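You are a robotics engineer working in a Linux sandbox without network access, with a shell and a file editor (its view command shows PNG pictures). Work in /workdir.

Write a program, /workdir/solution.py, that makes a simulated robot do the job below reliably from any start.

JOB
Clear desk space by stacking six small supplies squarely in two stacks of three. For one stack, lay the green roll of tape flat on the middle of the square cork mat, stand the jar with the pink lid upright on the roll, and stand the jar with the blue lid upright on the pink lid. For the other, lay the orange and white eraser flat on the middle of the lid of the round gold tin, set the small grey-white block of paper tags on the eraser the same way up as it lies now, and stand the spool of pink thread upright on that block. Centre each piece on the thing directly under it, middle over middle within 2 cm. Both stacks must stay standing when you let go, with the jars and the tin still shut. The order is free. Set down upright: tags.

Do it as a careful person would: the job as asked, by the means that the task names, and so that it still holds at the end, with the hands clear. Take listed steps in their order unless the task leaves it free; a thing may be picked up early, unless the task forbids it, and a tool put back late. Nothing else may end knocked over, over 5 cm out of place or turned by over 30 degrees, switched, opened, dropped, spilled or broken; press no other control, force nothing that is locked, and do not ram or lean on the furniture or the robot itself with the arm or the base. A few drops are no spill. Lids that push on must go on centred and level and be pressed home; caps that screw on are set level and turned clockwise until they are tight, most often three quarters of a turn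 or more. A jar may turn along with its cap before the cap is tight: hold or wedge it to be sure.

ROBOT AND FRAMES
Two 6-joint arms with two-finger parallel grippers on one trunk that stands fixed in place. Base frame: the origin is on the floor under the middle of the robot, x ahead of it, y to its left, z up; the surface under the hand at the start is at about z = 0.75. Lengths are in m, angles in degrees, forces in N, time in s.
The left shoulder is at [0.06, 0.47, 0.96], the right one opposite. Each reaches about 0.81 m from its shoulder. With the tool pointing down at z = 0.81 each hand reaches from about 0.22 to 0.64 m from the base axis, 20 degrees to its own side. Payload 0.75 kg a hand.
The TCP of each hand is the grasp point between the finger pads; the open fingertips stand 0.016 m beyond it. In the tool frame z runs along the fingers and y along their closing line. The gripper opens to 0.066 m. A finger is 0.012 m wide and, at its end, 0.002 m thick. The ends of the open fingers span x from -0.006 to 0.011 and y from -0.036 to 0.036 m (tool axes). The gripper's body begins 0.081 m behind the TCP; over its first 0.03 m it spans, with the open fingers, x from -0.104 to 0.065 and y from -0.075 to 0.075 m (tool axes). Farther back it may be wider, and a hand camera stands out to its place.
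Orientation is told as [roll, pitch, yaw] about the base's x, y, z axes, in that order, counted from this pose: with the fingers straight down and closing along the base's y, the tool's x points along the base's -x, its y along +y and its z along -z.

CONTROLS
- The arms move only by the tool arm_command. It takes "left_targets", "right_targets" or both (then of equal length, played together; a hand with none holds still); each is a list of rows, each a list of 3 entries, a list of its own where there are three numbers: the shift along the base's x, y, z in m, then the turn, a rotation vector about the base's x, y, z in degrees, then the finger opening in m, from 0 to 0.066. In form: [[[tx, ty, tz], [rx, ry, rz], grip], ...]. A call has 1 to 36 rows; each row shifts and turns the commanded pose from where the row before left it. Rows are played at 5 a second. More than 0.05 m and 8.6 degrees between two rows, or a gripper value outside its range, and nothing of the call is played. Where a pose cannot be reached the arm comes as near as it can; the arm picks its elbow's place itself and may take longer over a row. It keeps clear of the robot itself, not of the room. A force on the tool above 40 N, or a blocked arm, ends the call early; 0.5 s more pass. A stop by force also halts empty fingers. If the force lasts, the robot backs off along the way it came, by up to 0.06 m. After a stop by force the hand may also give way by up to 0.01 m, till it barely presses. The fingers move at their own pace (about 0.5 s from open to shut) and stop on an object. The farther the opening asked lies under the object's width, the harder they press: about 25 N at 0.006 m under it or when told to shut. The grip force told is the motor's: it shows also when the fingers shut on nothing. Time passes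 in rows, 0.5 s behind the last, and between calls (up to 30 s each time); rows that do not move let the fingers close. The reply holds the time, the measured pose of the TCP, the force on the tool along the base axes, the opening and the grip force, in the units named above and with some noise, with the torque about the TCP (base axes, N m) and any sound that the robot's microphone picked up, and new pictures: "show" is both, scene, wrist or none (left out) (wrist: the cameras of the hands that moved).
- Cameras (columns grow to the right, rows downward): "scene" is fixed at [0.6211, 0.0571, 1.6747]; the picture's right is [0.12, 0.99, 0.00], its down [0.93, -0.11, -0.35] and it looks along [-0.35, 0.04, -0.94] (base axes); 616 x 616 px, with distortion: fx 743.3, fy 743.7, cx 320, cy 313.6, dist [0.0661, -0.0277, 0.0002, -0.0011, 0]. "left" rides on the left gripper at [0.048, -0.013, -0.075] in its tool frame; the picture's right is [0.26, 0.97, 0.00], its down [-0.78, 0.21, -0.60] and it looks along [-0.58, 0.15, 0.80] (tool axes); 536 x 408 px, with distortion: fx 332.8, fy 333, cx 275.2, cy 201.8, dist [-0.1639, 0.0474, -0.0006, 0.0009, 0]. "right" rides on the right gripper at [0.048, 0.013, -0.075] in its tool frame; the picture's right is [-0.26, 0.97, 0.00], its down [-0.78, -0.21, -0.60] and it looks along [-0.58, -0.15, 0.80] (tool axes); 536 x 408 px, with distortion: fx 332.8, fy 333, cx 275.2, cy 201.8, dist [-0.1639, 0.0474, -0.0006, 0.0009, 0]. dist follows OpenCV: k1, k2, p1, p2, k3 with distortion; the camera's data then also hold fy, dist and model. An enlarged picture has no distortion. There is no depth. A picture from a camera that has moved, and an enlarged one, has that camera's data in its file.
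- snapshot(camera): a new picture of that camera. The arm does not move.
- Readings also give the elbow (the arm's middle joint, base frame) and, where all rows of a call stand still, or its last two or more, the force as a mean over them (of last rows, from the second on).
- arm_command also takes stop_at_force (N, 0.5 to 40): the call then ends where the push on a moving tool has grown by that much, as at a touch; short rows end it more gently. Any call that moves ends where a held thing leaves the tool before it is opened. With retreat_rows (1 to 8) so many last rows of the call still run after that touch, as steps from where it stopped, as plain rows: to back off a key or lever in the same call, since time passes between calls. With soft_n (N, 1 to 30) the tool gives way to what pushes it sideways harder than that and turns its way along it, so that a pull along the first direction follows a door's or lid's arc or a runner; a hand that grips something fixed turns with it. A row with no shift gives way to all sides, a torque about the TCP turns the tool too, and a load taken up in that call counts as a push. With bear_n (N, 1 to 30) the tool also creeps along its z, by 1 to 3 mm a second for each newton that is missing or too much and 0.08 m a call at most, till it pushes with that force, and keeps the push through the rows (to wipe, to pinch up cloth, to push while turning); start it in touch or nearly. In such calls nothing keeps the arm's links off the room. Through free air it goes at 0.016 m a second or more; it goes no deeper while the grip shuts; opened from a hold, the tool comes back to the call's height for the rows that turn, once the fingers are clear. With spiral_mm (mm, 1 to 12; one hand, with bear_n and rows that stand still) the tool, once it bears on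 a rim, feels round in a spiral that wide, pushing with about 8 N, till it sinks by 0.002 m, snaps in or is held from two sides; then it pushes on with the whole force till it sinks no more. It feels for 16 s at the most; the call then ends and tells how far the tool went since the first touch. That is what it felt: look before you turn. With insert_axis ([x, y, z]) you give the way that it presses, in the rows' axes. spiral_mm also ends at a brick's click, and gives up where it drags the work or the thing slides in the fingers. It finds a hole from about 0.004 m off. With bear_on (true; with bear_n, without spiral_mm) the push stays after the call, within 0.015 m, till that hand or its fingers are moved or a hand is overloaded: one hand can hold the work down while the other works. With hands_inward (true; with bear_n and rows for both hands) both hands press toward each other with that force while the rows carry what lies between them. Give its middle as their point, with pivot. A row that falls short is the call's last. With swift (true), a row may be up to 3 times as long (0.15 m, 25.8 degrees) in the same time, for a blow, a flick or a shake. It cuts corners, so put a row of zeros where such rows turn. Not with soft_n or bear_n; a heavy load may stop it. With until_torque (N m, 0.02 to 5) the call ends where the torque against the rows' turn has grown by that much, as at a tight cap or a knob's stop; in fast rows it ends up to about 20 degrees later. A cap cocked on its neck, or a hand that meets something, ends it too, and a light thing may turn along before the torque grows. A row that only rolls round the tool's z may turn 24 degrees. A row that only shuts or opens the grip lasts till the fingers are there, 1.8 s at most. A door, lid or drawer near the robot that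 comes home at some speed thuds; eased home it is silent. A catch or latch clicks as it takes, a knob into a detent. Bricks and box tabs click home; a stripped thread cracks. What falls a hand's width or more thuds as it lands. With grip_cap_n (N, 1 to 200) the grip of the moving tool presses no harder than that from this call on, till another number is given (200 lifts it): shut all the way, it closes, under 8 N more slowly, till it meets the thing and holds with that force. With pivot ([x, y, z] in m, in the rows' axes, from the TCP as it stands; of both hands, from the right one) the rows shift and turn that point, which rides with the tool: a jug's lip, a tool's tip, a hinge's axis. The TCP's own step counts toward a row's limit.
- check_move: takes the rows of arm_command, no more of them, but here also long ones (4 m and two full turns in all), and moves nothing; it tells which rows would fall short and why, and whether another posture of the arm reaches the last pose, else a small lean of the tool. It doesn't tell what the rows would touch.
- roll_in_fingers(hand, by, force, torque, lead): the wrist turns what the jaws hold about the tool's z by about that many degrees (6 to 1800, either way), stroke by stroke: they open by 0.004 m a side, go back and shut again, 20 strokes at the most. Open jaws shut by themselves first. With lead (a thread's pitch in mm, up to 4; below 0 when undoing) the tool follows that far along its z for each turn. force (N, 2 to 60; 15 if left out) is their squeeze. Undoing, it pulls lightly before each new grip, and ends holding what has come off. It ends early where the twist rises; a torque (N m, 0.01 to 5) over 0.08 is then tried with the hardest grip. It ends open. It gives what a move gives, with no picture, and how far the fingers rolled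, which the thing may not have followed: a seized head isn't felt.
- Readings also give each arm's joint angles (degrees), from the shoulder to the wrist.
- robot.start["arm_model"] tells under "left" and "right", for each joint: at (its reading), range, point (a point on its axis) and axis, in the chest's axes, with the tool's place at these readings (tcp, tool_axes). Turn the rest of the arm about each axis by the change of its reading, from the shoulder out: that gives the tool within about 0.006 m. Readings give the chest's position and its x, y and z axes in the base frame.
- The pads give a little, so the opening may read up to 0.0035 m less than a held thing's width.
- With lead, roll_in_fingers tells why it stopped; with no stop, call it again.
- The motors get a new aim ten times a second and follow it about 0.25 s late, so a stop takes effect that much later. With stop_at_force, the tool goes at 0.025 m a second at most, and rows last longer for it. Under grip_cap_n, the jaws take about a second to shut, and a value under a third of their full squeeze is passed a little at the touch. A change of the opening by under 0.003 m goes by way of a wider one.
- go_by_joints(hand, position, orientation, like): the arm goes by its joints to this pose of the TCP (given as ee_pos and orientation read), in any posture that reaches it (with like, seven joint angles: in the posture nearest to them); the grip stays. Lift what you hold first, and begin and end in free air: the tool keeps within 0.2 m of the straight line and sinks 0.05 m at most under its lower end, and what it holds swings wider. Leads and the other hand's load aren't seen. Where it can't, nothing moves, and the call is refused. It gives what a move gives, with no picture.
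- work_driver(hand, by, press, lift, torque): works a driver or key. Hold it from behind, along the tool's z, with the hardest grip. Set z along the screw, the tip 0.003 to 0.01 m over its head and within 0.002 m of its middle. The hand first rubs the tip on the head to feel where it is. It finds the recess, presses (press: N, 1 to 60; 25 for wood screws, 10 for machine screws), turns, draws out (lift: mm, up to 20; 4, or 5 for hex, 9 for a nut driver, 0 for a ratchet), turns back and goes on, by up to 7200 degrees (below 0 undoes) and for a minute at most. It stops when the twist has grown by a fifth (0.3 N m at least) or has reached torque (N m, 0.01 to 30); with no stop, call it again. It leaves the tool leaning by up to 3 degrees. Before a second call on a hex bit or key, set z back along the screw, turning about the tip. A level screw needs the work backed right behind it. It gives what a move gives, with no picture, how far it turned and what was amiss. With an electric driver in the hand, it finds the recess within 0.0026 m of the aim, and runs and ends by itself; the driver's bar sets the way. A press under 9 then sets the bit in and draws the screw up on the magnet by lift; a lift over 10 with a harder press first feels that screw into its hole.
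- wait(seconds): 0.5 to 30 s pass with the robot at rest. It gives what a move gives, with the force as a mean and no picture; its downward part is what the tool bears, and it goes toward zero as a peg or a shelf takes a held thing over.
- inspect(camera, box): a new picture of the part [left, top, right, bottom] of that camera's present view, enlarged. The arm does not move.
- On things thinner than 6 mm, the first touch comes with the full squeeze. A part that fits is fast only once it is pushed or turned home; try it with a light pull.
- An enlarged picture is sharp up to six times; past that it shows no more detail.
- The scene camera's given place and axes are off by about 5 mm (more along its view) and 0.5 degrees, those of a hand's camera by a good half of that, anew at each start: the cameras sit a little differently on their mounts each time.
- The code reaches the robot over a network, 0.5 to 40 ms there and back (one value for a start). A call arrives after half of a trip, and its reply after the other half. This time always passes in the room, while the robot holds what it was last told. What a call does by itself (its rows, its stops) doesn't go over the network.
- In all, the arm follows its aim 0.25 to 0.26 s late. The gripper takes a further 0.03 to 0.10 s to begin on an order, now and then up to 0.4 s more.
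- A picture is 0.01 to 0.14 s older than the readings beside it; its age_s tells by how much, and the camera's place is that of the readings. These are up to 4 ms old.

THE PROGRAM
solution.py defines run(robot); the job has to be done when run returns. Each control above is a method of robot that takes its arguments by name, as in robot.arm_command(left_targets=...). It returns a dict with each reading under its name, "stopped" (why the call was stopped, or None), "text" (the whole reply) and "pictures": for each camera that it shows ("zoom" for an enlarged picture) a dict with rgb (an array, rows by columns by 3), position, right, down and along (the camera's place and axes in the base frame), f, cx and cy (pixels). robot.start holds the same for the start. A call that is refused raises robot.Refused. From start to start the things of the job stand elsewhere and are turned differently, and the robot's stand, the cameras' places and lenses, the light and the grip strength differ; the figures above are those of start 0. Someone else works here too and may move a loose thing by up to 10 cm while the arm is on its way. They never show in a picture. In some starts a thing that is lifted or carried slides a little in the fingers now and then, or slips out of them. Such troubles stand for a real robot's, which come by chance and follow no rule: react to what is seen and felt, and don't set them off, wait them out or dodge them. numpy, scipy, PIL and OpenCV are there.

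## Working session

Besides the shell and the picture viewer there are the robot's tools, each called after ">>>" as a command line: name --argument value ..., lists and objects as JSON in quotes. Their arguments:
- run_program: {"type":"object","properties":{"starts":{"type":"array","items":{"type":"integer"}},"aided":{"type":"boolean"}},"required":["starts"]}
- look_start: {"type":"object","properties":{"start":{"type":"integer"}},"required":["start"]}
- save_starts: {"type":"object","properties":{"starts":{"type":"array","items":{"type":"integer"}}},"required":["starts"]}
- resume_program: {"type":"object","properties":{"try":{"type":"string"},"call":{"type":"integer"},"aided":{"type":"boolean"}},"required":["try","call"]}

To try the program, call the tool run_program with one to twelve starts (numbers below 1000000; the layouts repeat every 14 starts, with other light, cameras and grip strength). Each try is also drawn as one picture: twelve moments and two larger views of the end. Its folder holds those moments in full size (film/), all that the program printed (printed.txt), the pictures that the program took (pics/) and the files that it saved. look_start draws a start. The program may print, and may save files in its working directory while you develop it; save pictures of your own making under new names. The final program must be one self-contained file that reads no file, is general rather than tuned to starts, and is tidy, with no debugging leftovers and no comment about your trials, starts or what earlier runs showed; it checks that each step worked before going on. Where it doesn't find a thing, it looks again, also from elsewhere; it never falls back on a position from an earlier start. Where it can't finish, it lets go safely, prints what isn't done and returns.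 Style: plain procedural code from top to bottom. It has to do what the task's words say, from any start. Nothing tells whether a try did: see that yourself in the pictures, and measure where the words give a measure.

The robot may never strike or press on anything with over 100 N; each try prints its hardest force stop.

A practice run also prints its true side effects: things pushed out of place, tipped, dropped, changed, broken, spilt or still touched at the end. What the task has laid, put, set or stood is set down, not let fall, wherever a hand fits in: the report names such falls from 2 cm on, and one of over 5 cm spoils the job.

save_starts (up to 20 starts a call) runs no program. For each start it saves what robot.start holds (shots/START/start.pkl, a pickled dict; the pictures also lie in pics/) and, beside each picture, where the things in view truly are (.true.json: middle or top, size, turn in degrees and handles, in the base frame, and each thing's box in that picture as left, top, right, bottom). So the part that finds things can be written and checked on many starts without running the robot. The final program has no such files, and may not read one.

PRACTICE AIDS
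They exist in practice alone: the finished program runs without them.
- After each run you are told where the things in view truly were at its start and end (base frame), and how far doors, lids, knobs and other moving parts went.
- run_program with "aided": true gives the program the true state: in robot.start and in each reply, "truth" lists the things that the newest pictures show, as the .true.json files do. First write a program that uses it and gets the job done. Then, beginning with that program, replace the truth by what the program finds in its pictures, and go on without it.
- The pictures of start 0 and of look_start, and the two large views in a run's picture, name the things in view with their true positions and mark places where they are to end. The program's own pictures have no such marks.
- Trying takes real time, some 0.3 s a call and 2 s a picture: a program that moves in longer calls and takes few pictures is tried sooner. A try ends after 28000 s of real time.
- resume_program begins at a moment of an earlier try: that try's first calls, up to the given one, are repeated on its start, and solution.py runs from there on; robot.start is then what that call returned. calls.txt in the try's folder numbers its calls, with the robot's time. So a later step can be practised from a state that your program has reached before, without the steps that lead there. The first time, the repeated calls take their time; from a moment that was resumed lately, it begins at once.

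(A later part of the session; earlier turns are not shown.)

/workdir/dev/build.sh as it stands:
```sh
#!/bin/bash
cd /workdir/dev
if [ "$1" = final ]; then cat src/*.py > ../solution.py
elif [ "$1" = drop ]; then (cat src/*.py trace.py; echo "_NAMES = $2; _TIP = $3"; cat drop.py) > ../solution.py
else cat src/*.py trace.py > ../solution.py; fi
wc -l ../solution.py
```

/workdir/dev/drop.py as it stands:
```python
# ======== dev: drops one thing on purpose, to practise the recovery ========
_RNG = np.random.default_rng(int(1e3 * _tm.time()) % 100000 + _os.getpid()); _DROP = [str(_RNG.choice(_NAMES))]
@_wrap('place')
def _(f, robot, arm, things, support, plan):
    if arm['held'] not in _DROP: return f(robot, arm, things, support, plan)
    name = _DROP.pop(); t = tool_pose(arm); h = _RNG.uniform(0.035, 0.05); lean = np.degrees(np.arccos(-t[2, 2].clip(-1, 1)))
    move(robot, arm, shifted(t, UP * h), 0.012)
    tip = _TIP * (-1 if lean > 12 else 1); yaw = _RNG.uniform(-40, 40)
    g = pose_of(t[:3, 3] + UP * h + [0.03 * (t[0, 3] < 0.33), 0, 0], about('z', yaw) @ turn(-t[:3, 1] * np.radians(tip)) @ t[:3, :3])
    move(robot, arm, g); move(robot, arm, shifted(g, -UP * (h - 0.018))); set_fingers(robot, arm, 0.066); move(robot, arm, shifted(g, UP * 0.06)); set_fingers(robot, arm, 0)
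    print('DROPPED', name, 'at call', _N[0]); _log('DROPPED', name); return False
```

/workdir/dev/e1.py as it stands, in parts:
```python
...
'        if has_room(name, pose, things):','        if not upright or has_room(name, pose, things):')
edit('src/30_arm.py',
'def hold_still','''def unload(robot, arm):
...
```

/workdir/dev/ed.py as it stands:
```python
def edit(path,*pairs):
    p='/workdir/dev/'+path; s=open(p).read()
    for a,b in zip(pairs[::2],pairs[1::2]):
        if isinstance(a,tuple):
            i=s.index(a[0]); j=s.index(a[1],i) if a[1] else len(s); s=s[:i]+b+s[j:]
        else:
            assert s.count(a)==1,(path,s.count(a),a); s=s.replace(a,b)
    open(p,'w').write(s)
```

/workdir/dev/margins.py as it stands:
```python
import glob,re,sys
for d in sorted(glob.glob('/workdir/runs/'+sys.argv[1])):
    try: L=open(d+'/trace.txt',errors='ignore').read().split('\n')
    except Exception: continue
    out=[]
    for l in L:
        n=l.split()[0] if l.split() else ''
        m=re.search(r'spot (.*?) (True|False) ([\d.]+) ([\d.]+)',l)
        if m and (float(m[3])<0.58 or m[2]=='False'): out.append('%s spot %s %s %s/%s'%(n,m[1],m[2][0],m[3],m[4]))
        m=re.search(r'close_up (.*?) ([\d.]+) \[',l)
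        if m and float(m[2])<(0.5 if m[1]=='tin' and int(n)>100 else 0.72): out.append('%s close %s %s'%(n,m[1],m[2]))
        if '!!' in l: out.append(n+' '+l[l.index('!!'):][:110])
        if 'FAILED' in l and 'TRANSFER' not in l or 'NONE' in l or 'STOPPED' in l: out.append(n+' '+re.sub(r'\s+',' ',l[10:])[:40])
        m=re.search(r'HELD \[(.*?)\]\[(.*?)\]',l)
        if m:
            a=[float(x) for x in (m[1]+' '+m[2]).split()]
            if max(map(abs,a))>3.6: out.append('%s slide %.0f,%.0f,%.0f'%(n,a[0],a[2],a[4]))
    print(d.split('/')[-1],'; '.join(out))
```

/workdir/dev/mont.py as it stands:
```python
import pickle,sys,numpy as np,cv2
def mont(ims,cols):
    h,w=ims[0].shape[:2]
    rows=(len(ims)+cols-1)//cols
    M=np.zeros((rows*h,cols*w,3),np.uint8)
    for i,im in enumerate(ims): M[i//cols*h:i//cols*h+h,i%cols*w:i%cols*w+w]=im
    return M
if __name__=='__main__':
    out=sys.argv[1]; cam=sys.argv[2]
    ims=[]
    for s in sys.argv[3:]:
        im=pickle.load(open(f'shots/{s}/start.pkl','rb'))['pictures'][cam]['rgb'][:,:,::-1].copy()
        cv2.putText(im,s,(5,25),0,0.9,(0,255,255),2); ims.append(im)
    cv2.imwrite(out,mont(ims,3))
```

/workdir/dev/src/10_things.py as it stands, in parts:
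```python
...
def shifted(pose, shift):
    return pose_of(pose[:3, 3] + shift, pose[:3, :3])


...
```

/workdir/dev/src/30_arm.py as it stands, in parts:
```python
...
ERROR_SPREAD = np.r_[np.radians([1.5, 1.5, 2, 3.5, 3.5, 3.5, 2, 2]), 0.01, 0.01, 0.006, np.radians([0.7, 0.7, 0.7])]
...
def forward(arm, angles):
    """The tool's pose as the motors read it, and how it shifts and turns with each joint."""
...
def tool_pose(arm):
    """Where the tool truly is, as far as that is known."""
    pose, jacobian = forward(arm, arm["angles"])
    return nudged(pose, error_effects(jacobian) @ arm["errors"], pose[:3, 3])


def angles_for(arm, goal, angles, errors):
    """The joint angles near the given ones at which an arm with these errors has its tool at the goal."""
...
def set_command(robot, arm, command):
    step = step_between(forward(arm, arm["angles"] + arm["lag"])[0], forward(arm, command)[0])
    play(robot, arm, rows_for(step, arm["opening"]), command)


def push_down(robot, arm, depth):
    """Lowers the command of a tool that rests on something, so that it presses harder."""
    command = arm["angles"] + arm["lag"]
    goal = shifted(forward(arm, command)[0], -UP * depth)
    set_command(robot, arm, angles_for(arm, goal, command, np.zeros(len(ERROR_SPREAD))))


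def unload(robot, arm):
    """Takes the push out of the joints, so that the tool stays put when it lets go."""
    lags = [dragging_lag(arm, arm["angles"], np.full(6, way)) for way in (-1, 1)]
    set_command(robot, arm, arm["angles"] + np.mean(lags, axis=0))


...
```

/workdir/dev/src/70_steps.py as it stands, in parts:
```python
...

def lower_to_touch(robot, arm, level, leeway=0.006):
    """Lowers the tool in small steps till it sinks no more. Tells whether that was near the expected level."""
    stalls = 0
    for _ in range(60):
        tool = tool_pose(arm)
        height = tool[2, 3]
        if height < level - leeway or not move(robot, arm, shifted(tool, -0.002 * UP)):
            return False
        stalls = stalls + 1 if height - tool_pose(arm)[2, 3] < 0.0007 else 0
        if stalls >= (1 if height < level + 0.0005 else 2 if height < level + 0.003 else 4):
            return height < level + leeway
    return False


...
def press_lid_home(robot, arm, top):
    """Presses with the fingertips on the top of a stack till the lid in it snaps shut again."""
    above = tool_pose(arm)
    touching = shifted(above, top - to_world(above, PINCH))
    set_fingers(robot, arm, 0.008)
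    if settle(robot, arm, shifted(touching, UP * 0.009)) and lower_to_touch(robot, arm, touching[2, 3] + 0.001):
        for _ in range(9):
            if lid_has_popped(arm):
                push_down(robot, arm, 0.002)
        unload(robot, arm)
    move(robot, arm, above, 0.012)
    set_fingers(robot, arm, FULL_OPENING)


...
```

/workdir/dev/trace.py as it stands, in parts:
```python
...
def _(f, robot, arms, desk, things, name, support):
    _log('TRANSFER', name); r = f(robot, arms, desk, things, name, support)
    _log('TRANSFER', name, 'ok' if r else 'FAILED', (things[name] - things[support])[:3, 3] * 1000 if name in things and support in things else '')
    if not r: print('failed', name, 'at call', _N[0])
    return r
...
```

```bash
cd /workdir/dev && grep -a "TRANSFER.* \(ok\|FAILED\)\|lower_to\|heard" ../runs/017_start28/trace.txt | sed -E 's/REPLY.*heard//; s/ +/ /g; s/^ ?([0-9]+) [0-9.]+/\1/; s/lower_to_touch/L/; s/TRANSFER/T/' | tr '\n' ';'; echo; python3 - <<'E'
from lib import *
for run in ('017_start28','017_start7','014_start20'):
  R=pickle.load(open('/workdir/runs/'+run+'/rec.pkl','rb')); C={r[1]:r[4] for r in R if r[0]=='call'}
  for hand in ('right',):
    arm=[r[4] for r in R if r[0]=='look' and r[4]['hand']==hand][0]; X=[];Y=[];Z=[]
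    for r in R:
        if r[0]=='move' and r[2]==hand:
            J=forward(arm,r[6]['angles'])[1]; c=C[r[1]]
            Y.append(J.T@np.r_[c[hand+'_contact_force'],c[hand+'_ft_torque']]); X.append(r[6]['lag']); Z.append(J[2])
    X,Y,Z=map(np.array,(X,Y,Z))
    print(run,[ '%.0f(%.2f)'%(-np.linalg.lstsq(np.c_[X[:,j],Z[:,j],np.ones(len(X))],Y[:,j],rcond=None)[0][0],np.corrcoef(X[:,j],Y[:,j])[0,1]) for j in range(6)])
E
grep -a push ../runs/017_start7/trace.txt | cut -c1-110 | sed -n '1p;3p;5p;7p;9p;10p;14p;18p'
```

```text
49 L ok tape 1.0;55 T tape ok [ 1.7 -2. 5.5];81 L ok pink jar 0.0;87 T pink jar ok [ 0. -0.7 19. ];109 L ok blue jar 0.5;115 T blue jar ok [-1.3 -0.3 79.5];139 L ok eraser 2.0;145 T eraser ok [ 3.3 1.8 33.5];171 L ok tags 0.5;182 L ok None 0.1;189 !! : pop;193 !! : snap;196 T tags ok [ 1.6 1.4 12. ];237 L ok spool -1.9;249 L ok None 3.1;263 T spool ok [ 2.8 2.4 24. ];294 L ok spool -0.7;300 T spool ok ;325 L ok tags -0.4;331 T tags ok ;360 L ok tags -2.8;371 L ok None 0.4;385 T tags ok [ 0.9 3. 12. ];407 L ok tags 1.0;413 T tags ok ;438 L ok eraser 1.2;451 L ok None 0.6;465 T eraser ok [ 1.3 2.3 33.5];490 L ok tags -0.7;502 L ok None 0.5;516 T tags ok [ 2.4 4.6 12. ];542 L ok spool -0.7;553 L ok None 1.8;567 T spool ok [ 3.3 2.3 24. ];
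017_start28 ['68(-0.33)', '109(-0.74)', '320(-0.78)', '-5(0.14)', '-29(0.09)', '-2(0.21)']
017_start7 ['61(-0.25)', '117(-0.77)', '397(-0.88)', '5(-0.02)', '-8(0.03)', '-5(0.51)']
014_start20 ['72(-0.61)', '126(-0.75)', '360(-0.80)', '10(-0.19)', '-16(0.07)', '-2(0.13)']
204 301.4    push [427.7 -75.4 835.8][ -0.4 -10.5  62. ] [-3.7, -2.9, 9.6]
206 302.9    push [429.1 -73.9 835.8][ -0.5 -11.   62. ] [0.6, 1.9, 12.2]
208 304.3    push [430.2 -73.3 835.5][ -0.7 -11.4  62. ] [-3.3, -3.5, 14.3]
210 305.8    push [431.4 -71.7 835.5][ -0.7 -12.   62. ] [2.1, 1.5, 18.6]
212 307.2    push [432.3 -70.6 835. ][ -0.8 -12.5  62. ] [5.6, 6.2, 21.2]
257 361.7    push [426.7 -71.5 880.5][  0.7 -40.7  -0. ] [-2.1, -0.7, 10.9]
261 364.6    push [428.5 -69.6 879.9][  1.5 -41.5  -0.4] [0.2, 4.2, 15.1]
265 367.5    push [430.8 -68.2 879.4][  2.2 -42.3  -0.7] [-1.9, -1.1, 20.0]
```

```bash
cd /workdir/dev && python3 - <<'E'
from ed import edit
edit('src/30_arm.py',('def push_down','def unload'),'''def push(robot, arm, shift):
    """Shifts the command of a tool that rests on something, so that it presses harder that way."""
    command = arm["angles"] + arm["lag"]
    goal = shifted(forward(arm, command)[0], shift)
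    set_command(robot, arm, angles_for(arm, goal, command, np.zeros(len(ERROR_SPREAD))))


''')
edit('src/70_steps.py','''                push_down(robot, arm, 0.002)
''','''                push(robot, arm, np.r_[0.5 * (touching - tool_pose(arm))[:2, 3], -0.002])
''')
E
./build.sh
```

```text
1559 ../solution.py
```

>>> run_program --starts '[32,33,34,35,36,37,38,39,40,41,42,43]' --aided true

```text
start 32: the program ran to its end; ended at 312 s after 218 calls; force stops 0; side effects: none; picture: runs/018_start32/film.png
truly, at the start (base frame, m): insulating tape middle [0.401, 0.268, 0.759], turned 150.0 degrees; cork drying mat top [0.488, 0.125, 0.755], turned -90.0 degrees; pearl bead jar middle [0.507, -0.025, 0.788], turned -90.0 degrees; bugle bead jar middle [0.407, -0.025, 0.783], turned -90.0 degrees; pearl bead jar lid middle [0.507, -0.025, 0.823], turned -90.0 degrees; eraser middle [0.397, -0.14, 0.756], turned -90.0 degrees; candle tin lid middle [0.478, -0.175, 0.774], turned -90.0 degrees; price tag pad middle [0.405, -0.259, 0.762], turned -90.0 degrees; thread spool middle [0.321, -0.059, 0.771], turned -70.0 degrees; bugle bead jar lid middle [0.407, -0.025, 0.813], turned -90.0 degrees; gold candle tin middle [0.478, -0.175, 0.765], turned -90.0 degrees; cork drying mat middle [0.488, 0.125, 0.753], turned -90.0 degrees; ring light middle [0.641, 0.114, 0.955], turned -90.0 degrees; ring light key middle [0.617, 0.12, 0.772], slid to -0.0 (shut 0.0, open 0.002); wide glue brush middle [0.615, -0.068, 0.756], turned -86.0 degrees
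truly, at the end (base frame, m): insulating tape middle [0.49, 0.121, 0.765], turned 113.0 degrees; pearl bead jar middle [0.492, 0.122, 0.813], turned -89.0 degrees; bugle bead jar middle [0.49, 0.123, 0.888], turned -75.0 degrees; pearl bead jar lid middle [0.492, 0.122, 0.848], turned -89.0 degrees; eraser middle [0.48, -0.175, 0.79], turned -120.0 degrees; candle tin lid middle [0.478, -0.175, 0.774], turned -90.0 degrees; price tag pad middle [0.48, -0.173, 0.808], turned -120.0 degrees; thread spool middle [0.48, -0.173, 0.841], turned -71.0 degrees
truly, parts that move: ring light key slides from 0 (shut) to 2 (open) mm: -0 at the start, -0 to -0 on the way, -0 at the end
The stack on the mat stands.
The stack on the tin stands.
calls 218 cpu 82

start 33: the program ran to its end; ended at 324 s after 224 calls; force stops 0; side effects: none; picture: runs/018_start33/film.png
truly, at the start (base frame, m): insulating tape middle [0.322, 0.262, 0.759], turned 167.0 degrees; cork drying mat top [0.488, 0.125, 0.755], turned -90.0 degrees; pearl bead jar middle [0.507, -0.025, 0.788], turned -90.0 degrees; bugle bead jar middle [0.407, -0.025, 0.783], turned -90.0 degrees; pearl bead jar lid middle [0.507, -0.025, 0.823], turned -90.0 degrees; eraser middle [0.301, -0.188, 0.756], turned -90.0 degrees; candle tin lid middle [0.477, -0.175, 0.774], turned -90.0 degrees; price tag pad middle [0.4, -0.269, 0.762], turned -90.0 degrees; thread spool middle [0.291, -0.016, 0.771], turned -57.0 degrees; bugle bead jar lid middle [0.407, -0.025, 0.813], turned -90.0 degrees; gold candle tin middle [0.477, -0.175, 0.765], turned -90.0 degrees; wide glue brush middle [0.615, -0.068, 0.756], turned -86.0 degrees; ring light middle [0.641, 0.114, 0.955], turned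 -90.0 degrees; cork drying mat middle [0.488, 0.125, 0.753], turned -90.0 degrees; ring light key middle [0.617, 0.12, 0.772], slid to -0.0 (shut 0.0, open 0.002); bead bowl middle [0.73, -0.01, 0.773], turned -90.0 degrees
truly, at the end (base frame, m): insulating tape middle [0.49, 0.124, 0.765], turned 143.0 degrees; pearl bead jar middle [0.489, 0.125, 0.813], turned -90.0 degrees; bugle bead jar middle [0.49, 0.125, 0.888], turned -78.0 degrees; pearl bead jar lid middle [0.489, 0.125, 0.848], turned -90.0 degrees; eraser middle [0.481, -0.174, 0.79], turned -114.0 degrees; candle tin lid middle [0.478, -0.175, 0.774], turned -90.0 degrees; price tag pad middle [0.483, -0.174, 0.808], turned -114.0 degrees; thread spool middle [0.482, -0.174, 0.841], turned -58.0 degrees
truly, parts that move: ring light key slides from 0 (shut) to 2 (open) mm: -0 at the start, -0 to -0 on the way, -0 at the end
The stack on the mat stands.
The stack on the tin stands.
calls 224 cpu 83

start 34: the program ran to its end; ended at 342 s after 241 calls; force stops 0; side effects: none; picture: runs/018_start34/film.png
truly, at the start (base frame, m): insulating tape middle [0.313, 0.248, 0.759], turned -51.0 degrees; cork drying mat top [0.488, 0.175, 0.755], turned -90.0 degrees; pearl bead jar middle [0.507, 0.025, 0.788], turned -90.0 degrees; bugle bead jar middle [0.407, 0.025, 0.783], turned -90.0 degrees; pearl bead jar lid middle [0.507, 0.025, 0.823], turned -90.0 degrees; eraser middle [0.291, -0.01, 0.756], turned -90.0 degrees; candle tin lid middle [0.478, -0.125, 0.774], turned -90.0 degrees; price tag pad middle [0.409, -0.111, 0.762], turned -90.0 degrees; thread spool middle [0.318, 0.092, 0.771], turned 4.0 degrees; bugle bead jar lid middle [0.407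, 0.025, 0.813], turned -90.0 degrees; ring light middle [0.641, 0.164, 0.955], turned -90.0 degrees; gold candle tin middle [0.478, -0.125, 0.765], turned -90.0 degrees; cork drying mat middle [0.488, 0.175, 0.753], turned -90.0 degrees; ring light key middle [0.617, 0.17, 0.772], slid to -0.0 (shut 0.0, open 0.002); wide glue brush middle [0.615, -0.018, 0.756], turned -86.0 degrees; brush water cup middle [0.755, 0.162, 0.793], turned -90.0 degrees
truly, at the end (base frame, m): insulating tape middle [0.488, 0.173, 0.765], turned -32.0 degrees; pearl bead jar middle [0.49, 0.176, 0.813], turned -60.0 degrees; bugle bead jar middle [0.491, 0.176, 0.888], turned -75.0 degrees; pearl bead jar lid middle [0.49, 0.176, 0.848], turned -60.0 degrees; eraser middle [0.48, -0.124, 0.79], turned -122.0 degrees; candle tin lid middle [0.478, -0.125, 0.774], turned -90.0 degrees; price tag pad middle [0.48, -0.123, 0.808], turned -122.0 degrees; thread spool middle [0.48, -0.122, 0.841], turned -16.0 degrees; bugle bead jar lid middle [0.491, 0.176, 0.918], turned -75.0 degrees
truly, parts that move: ring light key slides from 0 (shut) to 2 (open) mm: -0 at the start, -0 to -0 on the way, -0 at the end
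failed tape at call 30
The stack on the mat stands.
The stack on the tin stands.
calls 241 cpu 89

start 35: the program ran to its end; ended at 320 s after 225 calls; force stops 0; side effects: none; picture: runs/018_start35/film.png
truly, at the start (base frame, m): insulating tape middle [0.266, 0.306, 0.759], turned 124.0 degrees; cork drying mat top [0.408, 0.246, 0.755], turned 90.0 degrees; pearl bead jar middle [0.457, 0.075, 0.788], turned -90.0 degrees; bugle bead jar middle [0.357, 0.075, 0.783], turned -90.0 degrees; pearl bead jar lid middle [0.457, 0.075, 0.823], turned -90.0 degrees; eraser middle [0.237, 0.093, 0.756], turned -90.0 degrees; candle tin lid middle [0.428, -0.075, 0.774], turned -90.0 degrees; price tag pad middle [0.342, -0.228, 0.762], turned -90.0 degrees; thread spool middle [0.281, 0.207, 0.771], turned 71.0 degrees; bugle bead jar lid middle [0.357, 0.075, 0.813], turned -90.0 degrees; ring light middle [0.591, 0.214, 0.955], turned -90.0 degrees; gold candle tin middle [0.428, -0.075, 0.765], turned -90.0 degrees; cork drying mat middle [0.408, 0.246, 0.753], turned 90.0 degrees; ring light key middle [0.567, 0.22, 0.772], slid to -0.0 (shut 0.0, open 0.002); wide glue brush middle [0.565, 0.032, 0.756], turned -86.0 degrees
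truly, at the end (base frame, m): insulating tape middle [0.407, 0.247, 0.765], turned 118.0 degrees; cork drying mat top [0.408, 0.246, 0.755], turned 90.0 degrees; pearl bead jar middle [0.41, 0.245, 0.813], turned -59.0 degrees; bugle bead jar middle [0.41, 0.245, 0.888], turned -87.0 degrees; pearl bead jar lid middle [0.41, 0.245, 0.848], turned -59.0 degrees; eraser middle [0.429, -0.074, 0.79], turned -120.0 degrees; candle tin lid middle [0.428, -0.075, 0.774], turned -90.0 degrees; price tag pad middle [0.431, -0.073, 0.808], turned -120.0 degrees; thread spool middle [0.429, -0.074, 0.841], turned -5.0 degrees; bugle bead jar lid middle [0.41, 0.245, 0.918], turned -87.0 degrees; cork drying mat middle [0.408, 0.246, 0.753], turned 90.0 degrees
truly, parts that move: ring light key slides from 0 (shut) to 2 (open) mm: -0 at the start, -0 to -0 on the way, -0 at the end
The stack on the mat stands.
The stack on the tin stands.
calls 225 cpu 83

start 36: the program ran to its end; ended at 326 s after 223 calls; force stops 0; side effects: none; picture: runs/018_start36/film.png
truly, at the start (base frame, m): insulating tape middle [0.342, 0.334, 0.759], turned 104.0 degrees; cork drying mat top [0.47, 0.168, 0.755], turned 1.0 degrees; pearl bead jar middle [0.508, 0.025, 0.788], turned -90.0 degrees; bugle bead jar middle [0.408, 0.025, 0.783], turned -90.0 degrees; pearl bead jar lid middle [0.508, 0.025, 0.823], turned -90.0 degrees; eraser middle [0.357, -0.199, 0.756], turned -90.0 degrees; candle tin lid middle [0.477, -0.125, 0.774], turned -90.0 degrees; price tag pad middle [0.388, -0.1, 0.762], turned -90.0 degrees; thread spool middle [0.308, 0.108, 0.771], turned -21.0 degrees; bugle bead jar lid middle [0.408, 0.025, 0.813], turned -90.0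 degrees; ring light middle [0.641, 0.164, 0.955], turned -90.0 degrees; gold candle tin middle [0.477, -0.125, 0.765], turned -90.0 degrees; cork drying mat middle [0.47, 0.168, 0.753], turned 1.0 degrees; ring light key middle [0.617, 0.17, 0.772], slid to -0.0 (shut 0.0, open 0.002); wide glue brush middle [0.615, -0.018, 0.756], turned -86.0 degrees; brush water cup middle [0.755, 0.162, 0.793], turned -90.0 degrees
truly, at the end (base frame, m): insulating tape middle [0.471, 0.167, 0.765], turned 80.0 degrees; pearl bead jar middle [0.47, 0.167, 0.813], turned -105.0 degrees; bugle bead jar middle [0.47, 0.167, 0.888], turned -105.0 degrees; pearl bead jar lid middle [0.47, 0.167, 0.848], turned -105.0 degrees; eraser middle [0.478, -0.126, 0.79], turned -117.0 degrees; candle tin lid middle [0.478, -0.125, 0.774], turned -90.0 degrees; price tag pad middle [0.478, -0.126, 0.808], turned -118.0 degrees; thread spool middle [0.48, -0.123, 0.841], turned -39.0 degrees; bugle bead jar lid middle [0.47, 0.167, 0.918], turned -105.0 degrees
truly, parts that move: ring light key slides from 0 (shut) to 2 (open) mm: -0 at the start, -0 to -0 on the way, -0 at the end
The stack on the mat stands.
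The stack on the tin stands.
calls 223 cpu 87

start 37: the program ran to its end; ended at 318 s after 222 calls; force stops 0; side effects: none; picture: runs/018_start37/film.png
truly, at the start (base frame, m): insulating tape middle [0.306, 0.189, 0.759], turned 17.0 degrees; cork drying mat top [0.438, 0.125, 0.755], turned -90.0 degrees; pearl bead jar middle [0.457, -0.025, 0.788], turned -90.0 degrees; bugle bead jar middle [0.357, -0.025, 0.783], turned -90.0 degrees; pearl bead jar lid middle [0.457, -0.025, 0.823], turned -90.0 degrees; eraser middle [0.282, -0.149, 0.756], turned -90.0 degrees; candle tin lid middle [0.428, -0.175, 0.774], turned -90.0 degrees; price tag pad middle [0.348, -0.263, 0.762], turned -90.0 degrees; thread spool middle [0.26, 0.053, 0.771], turned 19.0 degrees; bugle bead jar lid middle [0.357, -0.025, 0.813], turned -90.0 degrees; ring light middle [0.591, 0.114, 0.955], turned -90.0 degrees; cork drying mat middle [0.438, 0.125, 0.753], turned -90.0 degrees; gold candle tin middle [0.428, -0.175, 0.765], turned -90.0 degrees; ring light key middle [0.567, 0.12, 0.772], slid to -0.0 (shut 0.0, open 0.002); wide glue brush middle [0.565, -0.068, 0.756], turned -86.0 degrees; brush water cup middle [0.705, 0.112, 0.793], turned -90.0 degrees
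truly, at the end (base frame, m): insulating tape middle [0.439, 0.124, 0.765], turned 16.0 degrees; pearl bead jar middle [0.442, 0.126, 0.813], turned -56.0 degrees; bugle bead jar middle [0.441, 0.125, 0.888], turned -76.0 degrees; pearl bead jar lid middle [0.442, 0.126, 0.848], turned -56.0 degrees; eraser middle [0.429, -0.176, 0.79], turned -120.0 degrees; candle tin lid middle [0.428, -0.175, 0.774], turned -90.0 degrees; price tag pad middle [0.43, -0.176, 0.808], turned -120.0 degrees; thread spool middle [0.43, -0.177, 0.841], turned -11.0 degrees; long dinner candle middle [0.576, -0.445, 0.761], turned -180.0 degrees; glued vase middle [0.639, 0.528, 0.802], turned -90.0 degrees
truly, parts that move: ring light key slides from 0 (shut) to 2 (open) mm: -0 at the start, -0 to -0 on the way, -0 at the end
The stack on the mat stands.
The stack on the tin stands.
calls 222 cpu 80

start 38: the program ran to its end; ended at 323 s after 227 calls; force stops 0; side effects: none; picture: runs/018_start38/film.png
truly, at the start (base frame, m): insulating tape middle [0.316, 0.202, 0.759], turned -145.0 degrees; cork drying mat top [0.463, 0.155, 0.755], turned 7.0 degrees; pearl bead jar middle [0.508, 0.025, 0.788], turned -90.0 degrees; bugle bead jar middle [0.408, 0.025, 0.783], turned -90.0 degrees; pearl bead jar lid middle [0.508, 0.025, 0.823], turned -90.0 degrees; eraser middle [0.29, -0.049, 0.756], turned -90.0 degrees; candle tin lid middle [0.477, -0.125, 0.774], turned -90.0 degrees; price tag pad middle [0.39, -0.076, 0.762], turned -90.0 degrees; thread spool middle [0.287, 0.081, 0.771], turned -167.0 degrees; bugle bead jar lid middle [0.408, 0.025, 0.813], turned -90.0 degrees; cork drying mat middle [0.463, 0.155, 0.753], turned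 7.0 degrees; ring light middle [0.641, 0.164, 0.955], turned -90.0 degrees; ring light key middle [0.617, 0.17, 0.772], slid to -0.0 (shut 0.0, open 0.002); gold candle tin middle [0.477, -0.125, 0.765], turned -90.0 degrees; wide glue brush middle [0.615, -0.018, 0.756], turned -86.0 degrees
truly, at the end (base frame, m): insulating tape middle [0.464, 0.152, 0.765], turned -151.0 degrees; cork drying mat top [0.464, 0.154, 0.755], turned 7.0 degrees; pearl bead jar middle [0.465, 0.153, 0.813], turned -60.0 degrees; bugle bead jar middle [0.467, 0.153, 0.888], turned -90.0 degrees; pearl bead jar lid middle [0.465, 0.153, 0.848], turned -60.0 degrees; eraser middle [0.482, -0.121, 0.79], turned -113.0 degrees; candle tin lid middle [0.478, -0.125, 0.774], turned -90.0 degrees; price tag pad middle [0.483, -0.119, 0.808], turned -113.0 degrees; thread spool middle [0.484, -0.119, 0.841], turned 174.0 degrees; bugle bead jar lid middle [0.467, 0.153, 0.918], turned -90.0 degrees
truly, parts that move: ring light key slides from 0 (shut) to 2 (open) mm: -0 at the start, -0 to -0 on the way, -0 at the end
The stack on the mat stands.
The stack on the tin stands.
calls 227 cpu 82

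start 39: the program ran to its end; ended at 324 s after 222 calls; force stops 0; side effects: none; picture: runs/018_start39/film.png
truly, at the start (base frame, m): insulating tape middle [0.335, 0.298, 0.759], turned 43.0 degrees; cork drying mat top [0.46, 0.158, 0.755], turned 95.0 degrees; pearl bead jar middle [0.508, 0.025, 0.788], turned -90.0 degrees; bugle bead jar middle [0.408, 0.025, 0.783], turned -90.0 degrees; pearl bead jar lid middle [0.508, 0.025, 0.823], turned -90.0 degrees; eraser middle [0.338, -0.159, 0.756], turned -90.0 degrees; candle tin lid middle [0.477, -0.125, 0.774], turned -90.0 degrees; price tag pad middle [0.29, -0.197, 0.762], turned -90.0 degrees; thread spool middle [0.324, 0.074, 0.771], turned -166.0 degrees; bugle bead jar lid middle [0.408, 0.025, 0.813], turned -90.0 degrees; gold candle tin middle [0.477, -0.125, 0.765], turned -90.0 degrees; cork drying mat middle [0.46, 0.158, 0.753], turned 95.0 degrees; ring light middle [0.641, 0.164, 0.955], turned -90.0 degrees; ring light key middle [0.617, 0.17, 0.772], slid to -0.0 (shut 0.0, open 0.002); wide glue brush middle [0.615, -0.018, 0.756], turned -86.0 degrees
truly, at the end (base frame, m): insulating tape middle [0.463, 0.158, 0.765], turned 21.0 degrees; pearl bead jar middle [0.464, 0.158, 0.813], turned -106.0 degrees; bugle bead jar middle [0.466, 0.156, 0.888], turned -105.0 degrees; pearl bead jar lid middle [0.464, 0.158, 0.848], turned -106.0 degrees; eraser middle [0.479, -0.126, 0.79], turned -115.0 degrees; candle tin lid middle [0.478, -0.125, 0.774], turned -90.0 degrees; price tag pad middle [0.479, -0.127, 0.808], turned -115.0 degrees; thread spool middle [0.48, -0.126, 0.841], turned 179.0 degrees; bugle bead jar lid middle [0.466, 0.156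, 0.918], turned -105.0 degrees
truly, parts that move: ring light key slides from 0 (shut) to 2 (open) mm: -0 at the start, -0 to -0 on the way, -0 at the end
The stack on the mat stands.
The stack on the tin stands.
calls 222 cpu 84

start 40: the program ran to its end; ended at 477 s after 316 calls; force stops 0; side effects: none; picture: runs/018_start40/film.png
truly, at the start (base frame, m): insulating tape middle [0.245, 0.146, 0.759], turned -90.0 degrees; cork drying mat top [0.438, 0.125, 0.755], turned -90.0 degrees; pearl bead jar middle [0.457, -0.025, 0.788], turned -90.0 degrees; bugle bead jar middle [0.357, -0.025, 0.783], turned -90.0 degrees; pearl bead jar lid middle [0.457, -0.025, 0.823], turned -90.0 degrees; eraser middle [0.346, -0.106, 0.756], turned -90.0 degrees; candle tin lid middle [0.427, -0.175, 0.774], turned -90.0 degrees; price tag pad middle [0.299, -0.209, 0.762], turned -90.0 degrees; thread spool middle [0.263, 0.007, 0.771], turned -102.0 degrees; bugle bead jar lid middle [0.357, -0.025, 0.813], turned -90.0 degrees; ring light middle [0.591, 0.114, 0.955], turned -90.0 degrees; gold candle tin middle [0.427, -0.175, 0.765], turned -90.0 degrees; cork drying mat middle [0.438, 0.125, 0.753], turned -90.0 degrees; wide glue brush middle [0.565, -0.068, 0.756], turned -86.0 degrees; ring light key middle [0.567, 0.12, 0.772], slid to -0.0 (shut 0.0, open 0.002); long dinner candle middle [0.576, -0.445, 0.761], turned 180.0 degrees
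truly, at the end (base frame, m): insulating tape middle [0.441, 0.121, 0.765], turned -120.0 degrees; pearl bead jar middle [0.442, 0.121, 0.813], turned -60.0 degrees; bugle bead jar middle [0.441, 0.12, 0.888], turned -126.0 degrees; pearl bead jar lid middle [0.442, 0.121, 0.848], turned -60.0 degrees; eraser middle [0.429, -0.173, 0.79], turned -120.0 degrees; candle tin lid middle [0.428, -0.175, 0.774], turned -90.0 degrees; price tag pad middle [0.428, -0.17, 0.808], turned -119.0 degrees; thread spool middle [0.428, -0.17, 0.841], turned -117.0 degrees; long dinner candle middle [0.576, -0.445, 0.761], turned 180.0 degrees
truly, parts that move: ring light key slides from 0 (shut) to 2 (open) mm: -0 at the start, -0 to -0 on the way, -0 at the end
failed tape at call 31
failed blue jar at call 130
The stack on the mat stands.
The stack on the tin stands.
calls 316 cpu 143

start 41: the program ran to its end; ended at 377 s after 249 calls; force stops 0; side effects: none; picture: runs/018_start41/film.png
truly, at the start (base frame, m): insulating tape middle [0.404, 0.348, 0.759], turned 127.0 degrees; cork drying mat top [0.538, 0.175, 0.755], turned -90.0 degrees; pearl bead jar middle [0.558, 0.025, 0.788], turned -90.0 degrees; bugle bead jar middle [0.458, 0.025, 0.783], turned -90.0 degrees; pearl bead jar lid middle [0.558, 0.025, 0.823], turned -90.0 degrees; eraser middle [0.338, -0.139, 0.756], turned -90.0 degrees; candle tin lid middle [0.527, -0.125, 0.774], turned -90.0 degrees; price tag pad middle [0.415, -0.123, 0.762], turned -90.0 degrees; thread spool middle [0.428, 0.163, 0.771], turned -3.0 degrees; bugle bead jar lid middle [0.458, 0.025, 0.813], turned -90.0 degrees; cork drying mat middle [0.538, 0.175, 0.753], turned -90.0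 degrees; ring light middle [0.691, 0.164, 0.955], turned -90.0 degrees; gold candle tin middle [0.527, -0.125, 0.765], turned -90.0 degrees
truly, at the end (base frame, m): insulating tape middle [0.537, 0.174, 0.765], turned 114.0 degrees; pearl bead jar middle [0.539, 0.172, 0.813], turned -87.0 degrees; bugle bead jar middle [0.539, 0.171, 0.888], turned -90.0 degrees; pearl bead jar lid middle [0.539, 0.172, 0.848], turned -87.0 degrees; eraser middle [0.533, -0.124, 0.79], turned -120.0 degrees; candle tin lid middle [0.528, -0.125, 0.774], turned -90.0 degrees; price tag pad middle [0.535, -0.123, 0.808], turned -120.0 degrees; thread spool middle [0.535, -0.122, 0.841], turned -54.0 degrees
truly, parts that move: ring light key slides from 0 (shut) to 2 (open) mm: -0 at the start, -0 to -0 on the way, -0 at the end
The stack on the mat stands.
The stack on the tin stands.
calls 249 cpu 93

start 42: the program ran to its end; ended at 391 s after 274 calls; force stops 0; side effects: none; picture: runs/018_start42/film.png
truly, at the start (base frame, m): insulating tape middle [0.409, 0.301, 0.759], turned 84.0 degrees; cork drying mat top [0.47, 0.174, 0.755], turned 3.0 degrees; pearl bead jar middle [0.508, 0.025, 0.788], turned -90.0 degrees; bugle bead jar middle [0.408, 0.025, 0.783], turned -90.0 degrees; pearl bead jar lid middle [0.508, 0.025, 0.823], turned -90.0 degrees; eraser middle [0.287, -0.004, 0.756], turned -90.0 degrees; candle tin lid middle [0.477, -0.125, 0.774], turned -90.0 degrees; price tag pad middle [0.382, -0.091, 0.762], turned -90.0 degrees; thread spool middle [0.358, 0.172, 0.771], turned 178.0 degrees; bugle bead jar lid middle [0.408, 0.025, 0.813], turned -90.0 degrees; ring light middle [0.641, 0.164, 0.955], turned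 -90.0 degrees; cork drying mat middle [0.47, 0.174, 0.753], turned 3.0 degrees; ring light key middle [0.617, 0.17, 0.772], slid to -0.0 (shut 0.0, open 0.002); gold candle tin middle [0.477, -0.125, 0.765], turned -90.0 degrees; wide glue brush middle [0.615, -0.018, 0.756], turned -86.0 degrees
truly, at the end (base frame, m): insulating tape middle [0.471, 0.173, 0.765], turned 79.0 degrees; pearl bead jar middle [0.47, 0.176, 0.813], turned -105.0 degrees; bugle bead jar middle [0.47, 0.174, 0.888], turned -111.0 degrees; pearl bead jar lid middle [0.47, 0.176, 0.848], turned -105.0 degrees; eraser middle [0.479, -0.125, 0.79], turned -120.0 degrees; candle tin lid middle [0.478, -0.125, 0.774], turned -90.0 degrees; price tag pad middle [0.48, -0.126, 0.808], turned -121.0 degrees; thread spool middle [0.478, -0.126, 0.841], turned 117.0 degrees; bugle bead jar lid middle [0.47, 0.174, 0.918], turned -111.0 degrees
truly, parts that move: ring light key slides from 0 (shut) to 2 (open) mm: -0 at the start, -0 to -0 on the way, -0 at the end
failed blue jar at call 105
failed tags at call 219
The stack on the mat stands.
The stack on the tin stands.
calls 274 cpu 99

start 43: the program ran to its end; ended at 343 s after 239 calls; force stops 0; side effects: none; picture: runs/018_start43/film.png
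truly, at the start (base frame, m): insulating tape middle [0.287, 0.394, 0.759], turned -140.0 degrees; cork drying mat top [0.438, 0.225, 0.755], turned -90.0 degrees; pearl bead jar middle [0.458, 0.075, 0.788], turned -90.0 degrees; bugle bead jar middle [0.358, 0.075, 0.783], turned -90.0 degrees; pearl bead jar lid middle [0.458, 0.075, 0.823], turned -90.0 degrees; eraser middle [0.251, -0.08, 0.756], turned -90.0 degrees; candle tin lid middle [0.427, -0.075, 0.774], turned -90.0 degrees; price tag pad middle [0.322, -0.107, 0.762], turned -90.0 degrees; thread spool middle [0.29, 0.226, 0.771], turned 124.0 degrees; ring light middle [0.591, 0.214, 0.955], turned -90.0 degrees; bugle bead jar lid middle [0.358, 0.075, 0.813], turned -90.0 degrees; gold candle tin middle [0.427, -0.075, 0.765], turned -90.0 degrees; cork drying mat middle [0.438, 0.225, 0.753], turned -90.0 degrees; ring light key middle [0.567, 0.22, 0.772], slid to -0.0 (shut 0.0, open 0.002); wide glue brush middle [0.565, 0.032, 0.756], turned -86.0 degrees; brush water cup middle [0.705, 0.212, 0.793], turned -90.0 degrees
truly, at the end (base frame, m): insulating tape middle [0.438, 0.224, 0.765], turned 166.0 degrees; pearl bead jar middle [0.439, 0.224, 0.813], turned -45.0 degrees; bugle bead jar middle [0.44, 0.222, 0.888], turned -90.0 degrees; pearl bead jar lid middle [0.439, 0.224, 0.848], turned -45.0 degrees; eraser middle [0.431, -0.075, 0.79], turned -118.0 degrees; candle tin lid middle [0.428, -0.075, 0.774], turned -90.0 degrees; price tag pad middle [0.43, -0.075, 0.808], turned -119.0 degrees; thread spool middle [0.43, -0.076, 0.841], turned 55.0 degrees; bugle bead jar lid middle [0.44, 0.222, 0.918], turned -90.0 degrees
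truly, parts that move: ring light key slides from 0 (shut) to 2 (open) mm: -0 at the start, -0 to -0 on the way, -0 at the end
failed tape at call 31
The stack on the mat stands.
The stack on the tin stands.
calls 239 cpu 85
```

```bash
cd /workdir; ls; ls dev dev/src; wc -l dev/src/*.py; cat dev/build.sh; cd dev; python3 margins.py '018*' | tail -60
```

```text
dev
pics
runs
shots
solution.py
start0
dev:
a.png
b.png
build.sh
c.png
col.pkl
drop.py
e1.py
ed.py
fakepop.py
fing.py
fing2.py
fric.py
fric2.py
fric3.py
lib.py
lst.py
m2.py
margins.py
mont.py
old_30_hand.py
probe_body.py
reg.pkl
see.py
seem.py
src
t1.py
t2.py
t3.py
t4.py
t5.py
t_body.py
t_body2.py
t_col.py
t_crop.py
t_er.py
t_fr.py
t_fr2.py
t_fr3.py
t_fr4.py
t_held.py
t_joint.py
t_lie.py
t_mask.py
t_plan.py
t_reg.py
t_scene.py
t_trk.py
t_truth.py
t_zoom.py
tc.py
tr.sh
trace.py

dev/src:
10_things.py
20_vision.py
30_arm.py
40_hand_camera.py
50_plan.py
60_survey.py
70_steps.py
  207 dev/src/10_things.py
  296 dev/src/20_vision.py
  159 dev/src/30_arm.py
  191 dev/src/40_hand_camera.py
  228 dev/src/50_plan.py
  171 dev/src/60_survey.py
  221 dev/src/70_steps.py
 1473 total
#!/bin/bash
cd /workdir/dev
if [ "$1" = final ]; then cat src/*.py > ../solution.py
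elif [ "$1" = drop ]; then (cat src/*.py trace.py; echo "_NAMES = $2; _TIP = $3"; cat drop.py) > ../solution.py
else cat src/*.py trace.py > ../solution.py; fi
wc -l ../solution.py
018_start32 11 close tin 0.35
018_start33 
018_start34 30 spot tape F 0.00/0.80; 30  pick FAILED; 36 close tape 0.00; 209 spot spool T 0.50/0.83
018_start35 
018_start36 6 close mat 0.68; 7 close mat 0.44; 8 close mat 0.45; 9 close mat 0.24; 10 close mat 0.41; 221 close mat 0.71
018_start37 
018_start38 
018_start39 72 slide 12,13,-3; 75 slide 12,14,-3; 77 slide 12,14,-3; 79 slide 12,14,-3
018_start40 7 close tape 0.65; 9 close pink jar 0.40; 31 spot tape F 0.02/0.81; 31  pick FAILED; 37 close tape 0.02; 43 close tape 0.69; 130 !! REPLY stopped in row 8 (left hand): the held thing left the tool; the commanded pose is now the measured on; 130  mv l [386.2 79.6 924.9][ -0. -29.9 -45.; 130  place FAILED; 140 close blue jar 0.53; 141 close blue jar 0.68
018_start41 182  plan spool NONE
018_start42 9 close pink jar 0.49; 10 close pink jar 0.41; 105 !! REPLY stopped in row 9 (left hand): the held thing left the tool; the commanded pose is now the measured on; 105  mv l [410.1 154.8 925.6][ -0. -20.2 -60; 105  place FAILED; 128 spot blue jar T 0.41/1.00; 131 spot blue jar F 0.34/0.91; 219  place FAILED
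018_start43 31 spot tape F 0.00/0.81; 31  pick FAILED; 37 close tape 0.02
```

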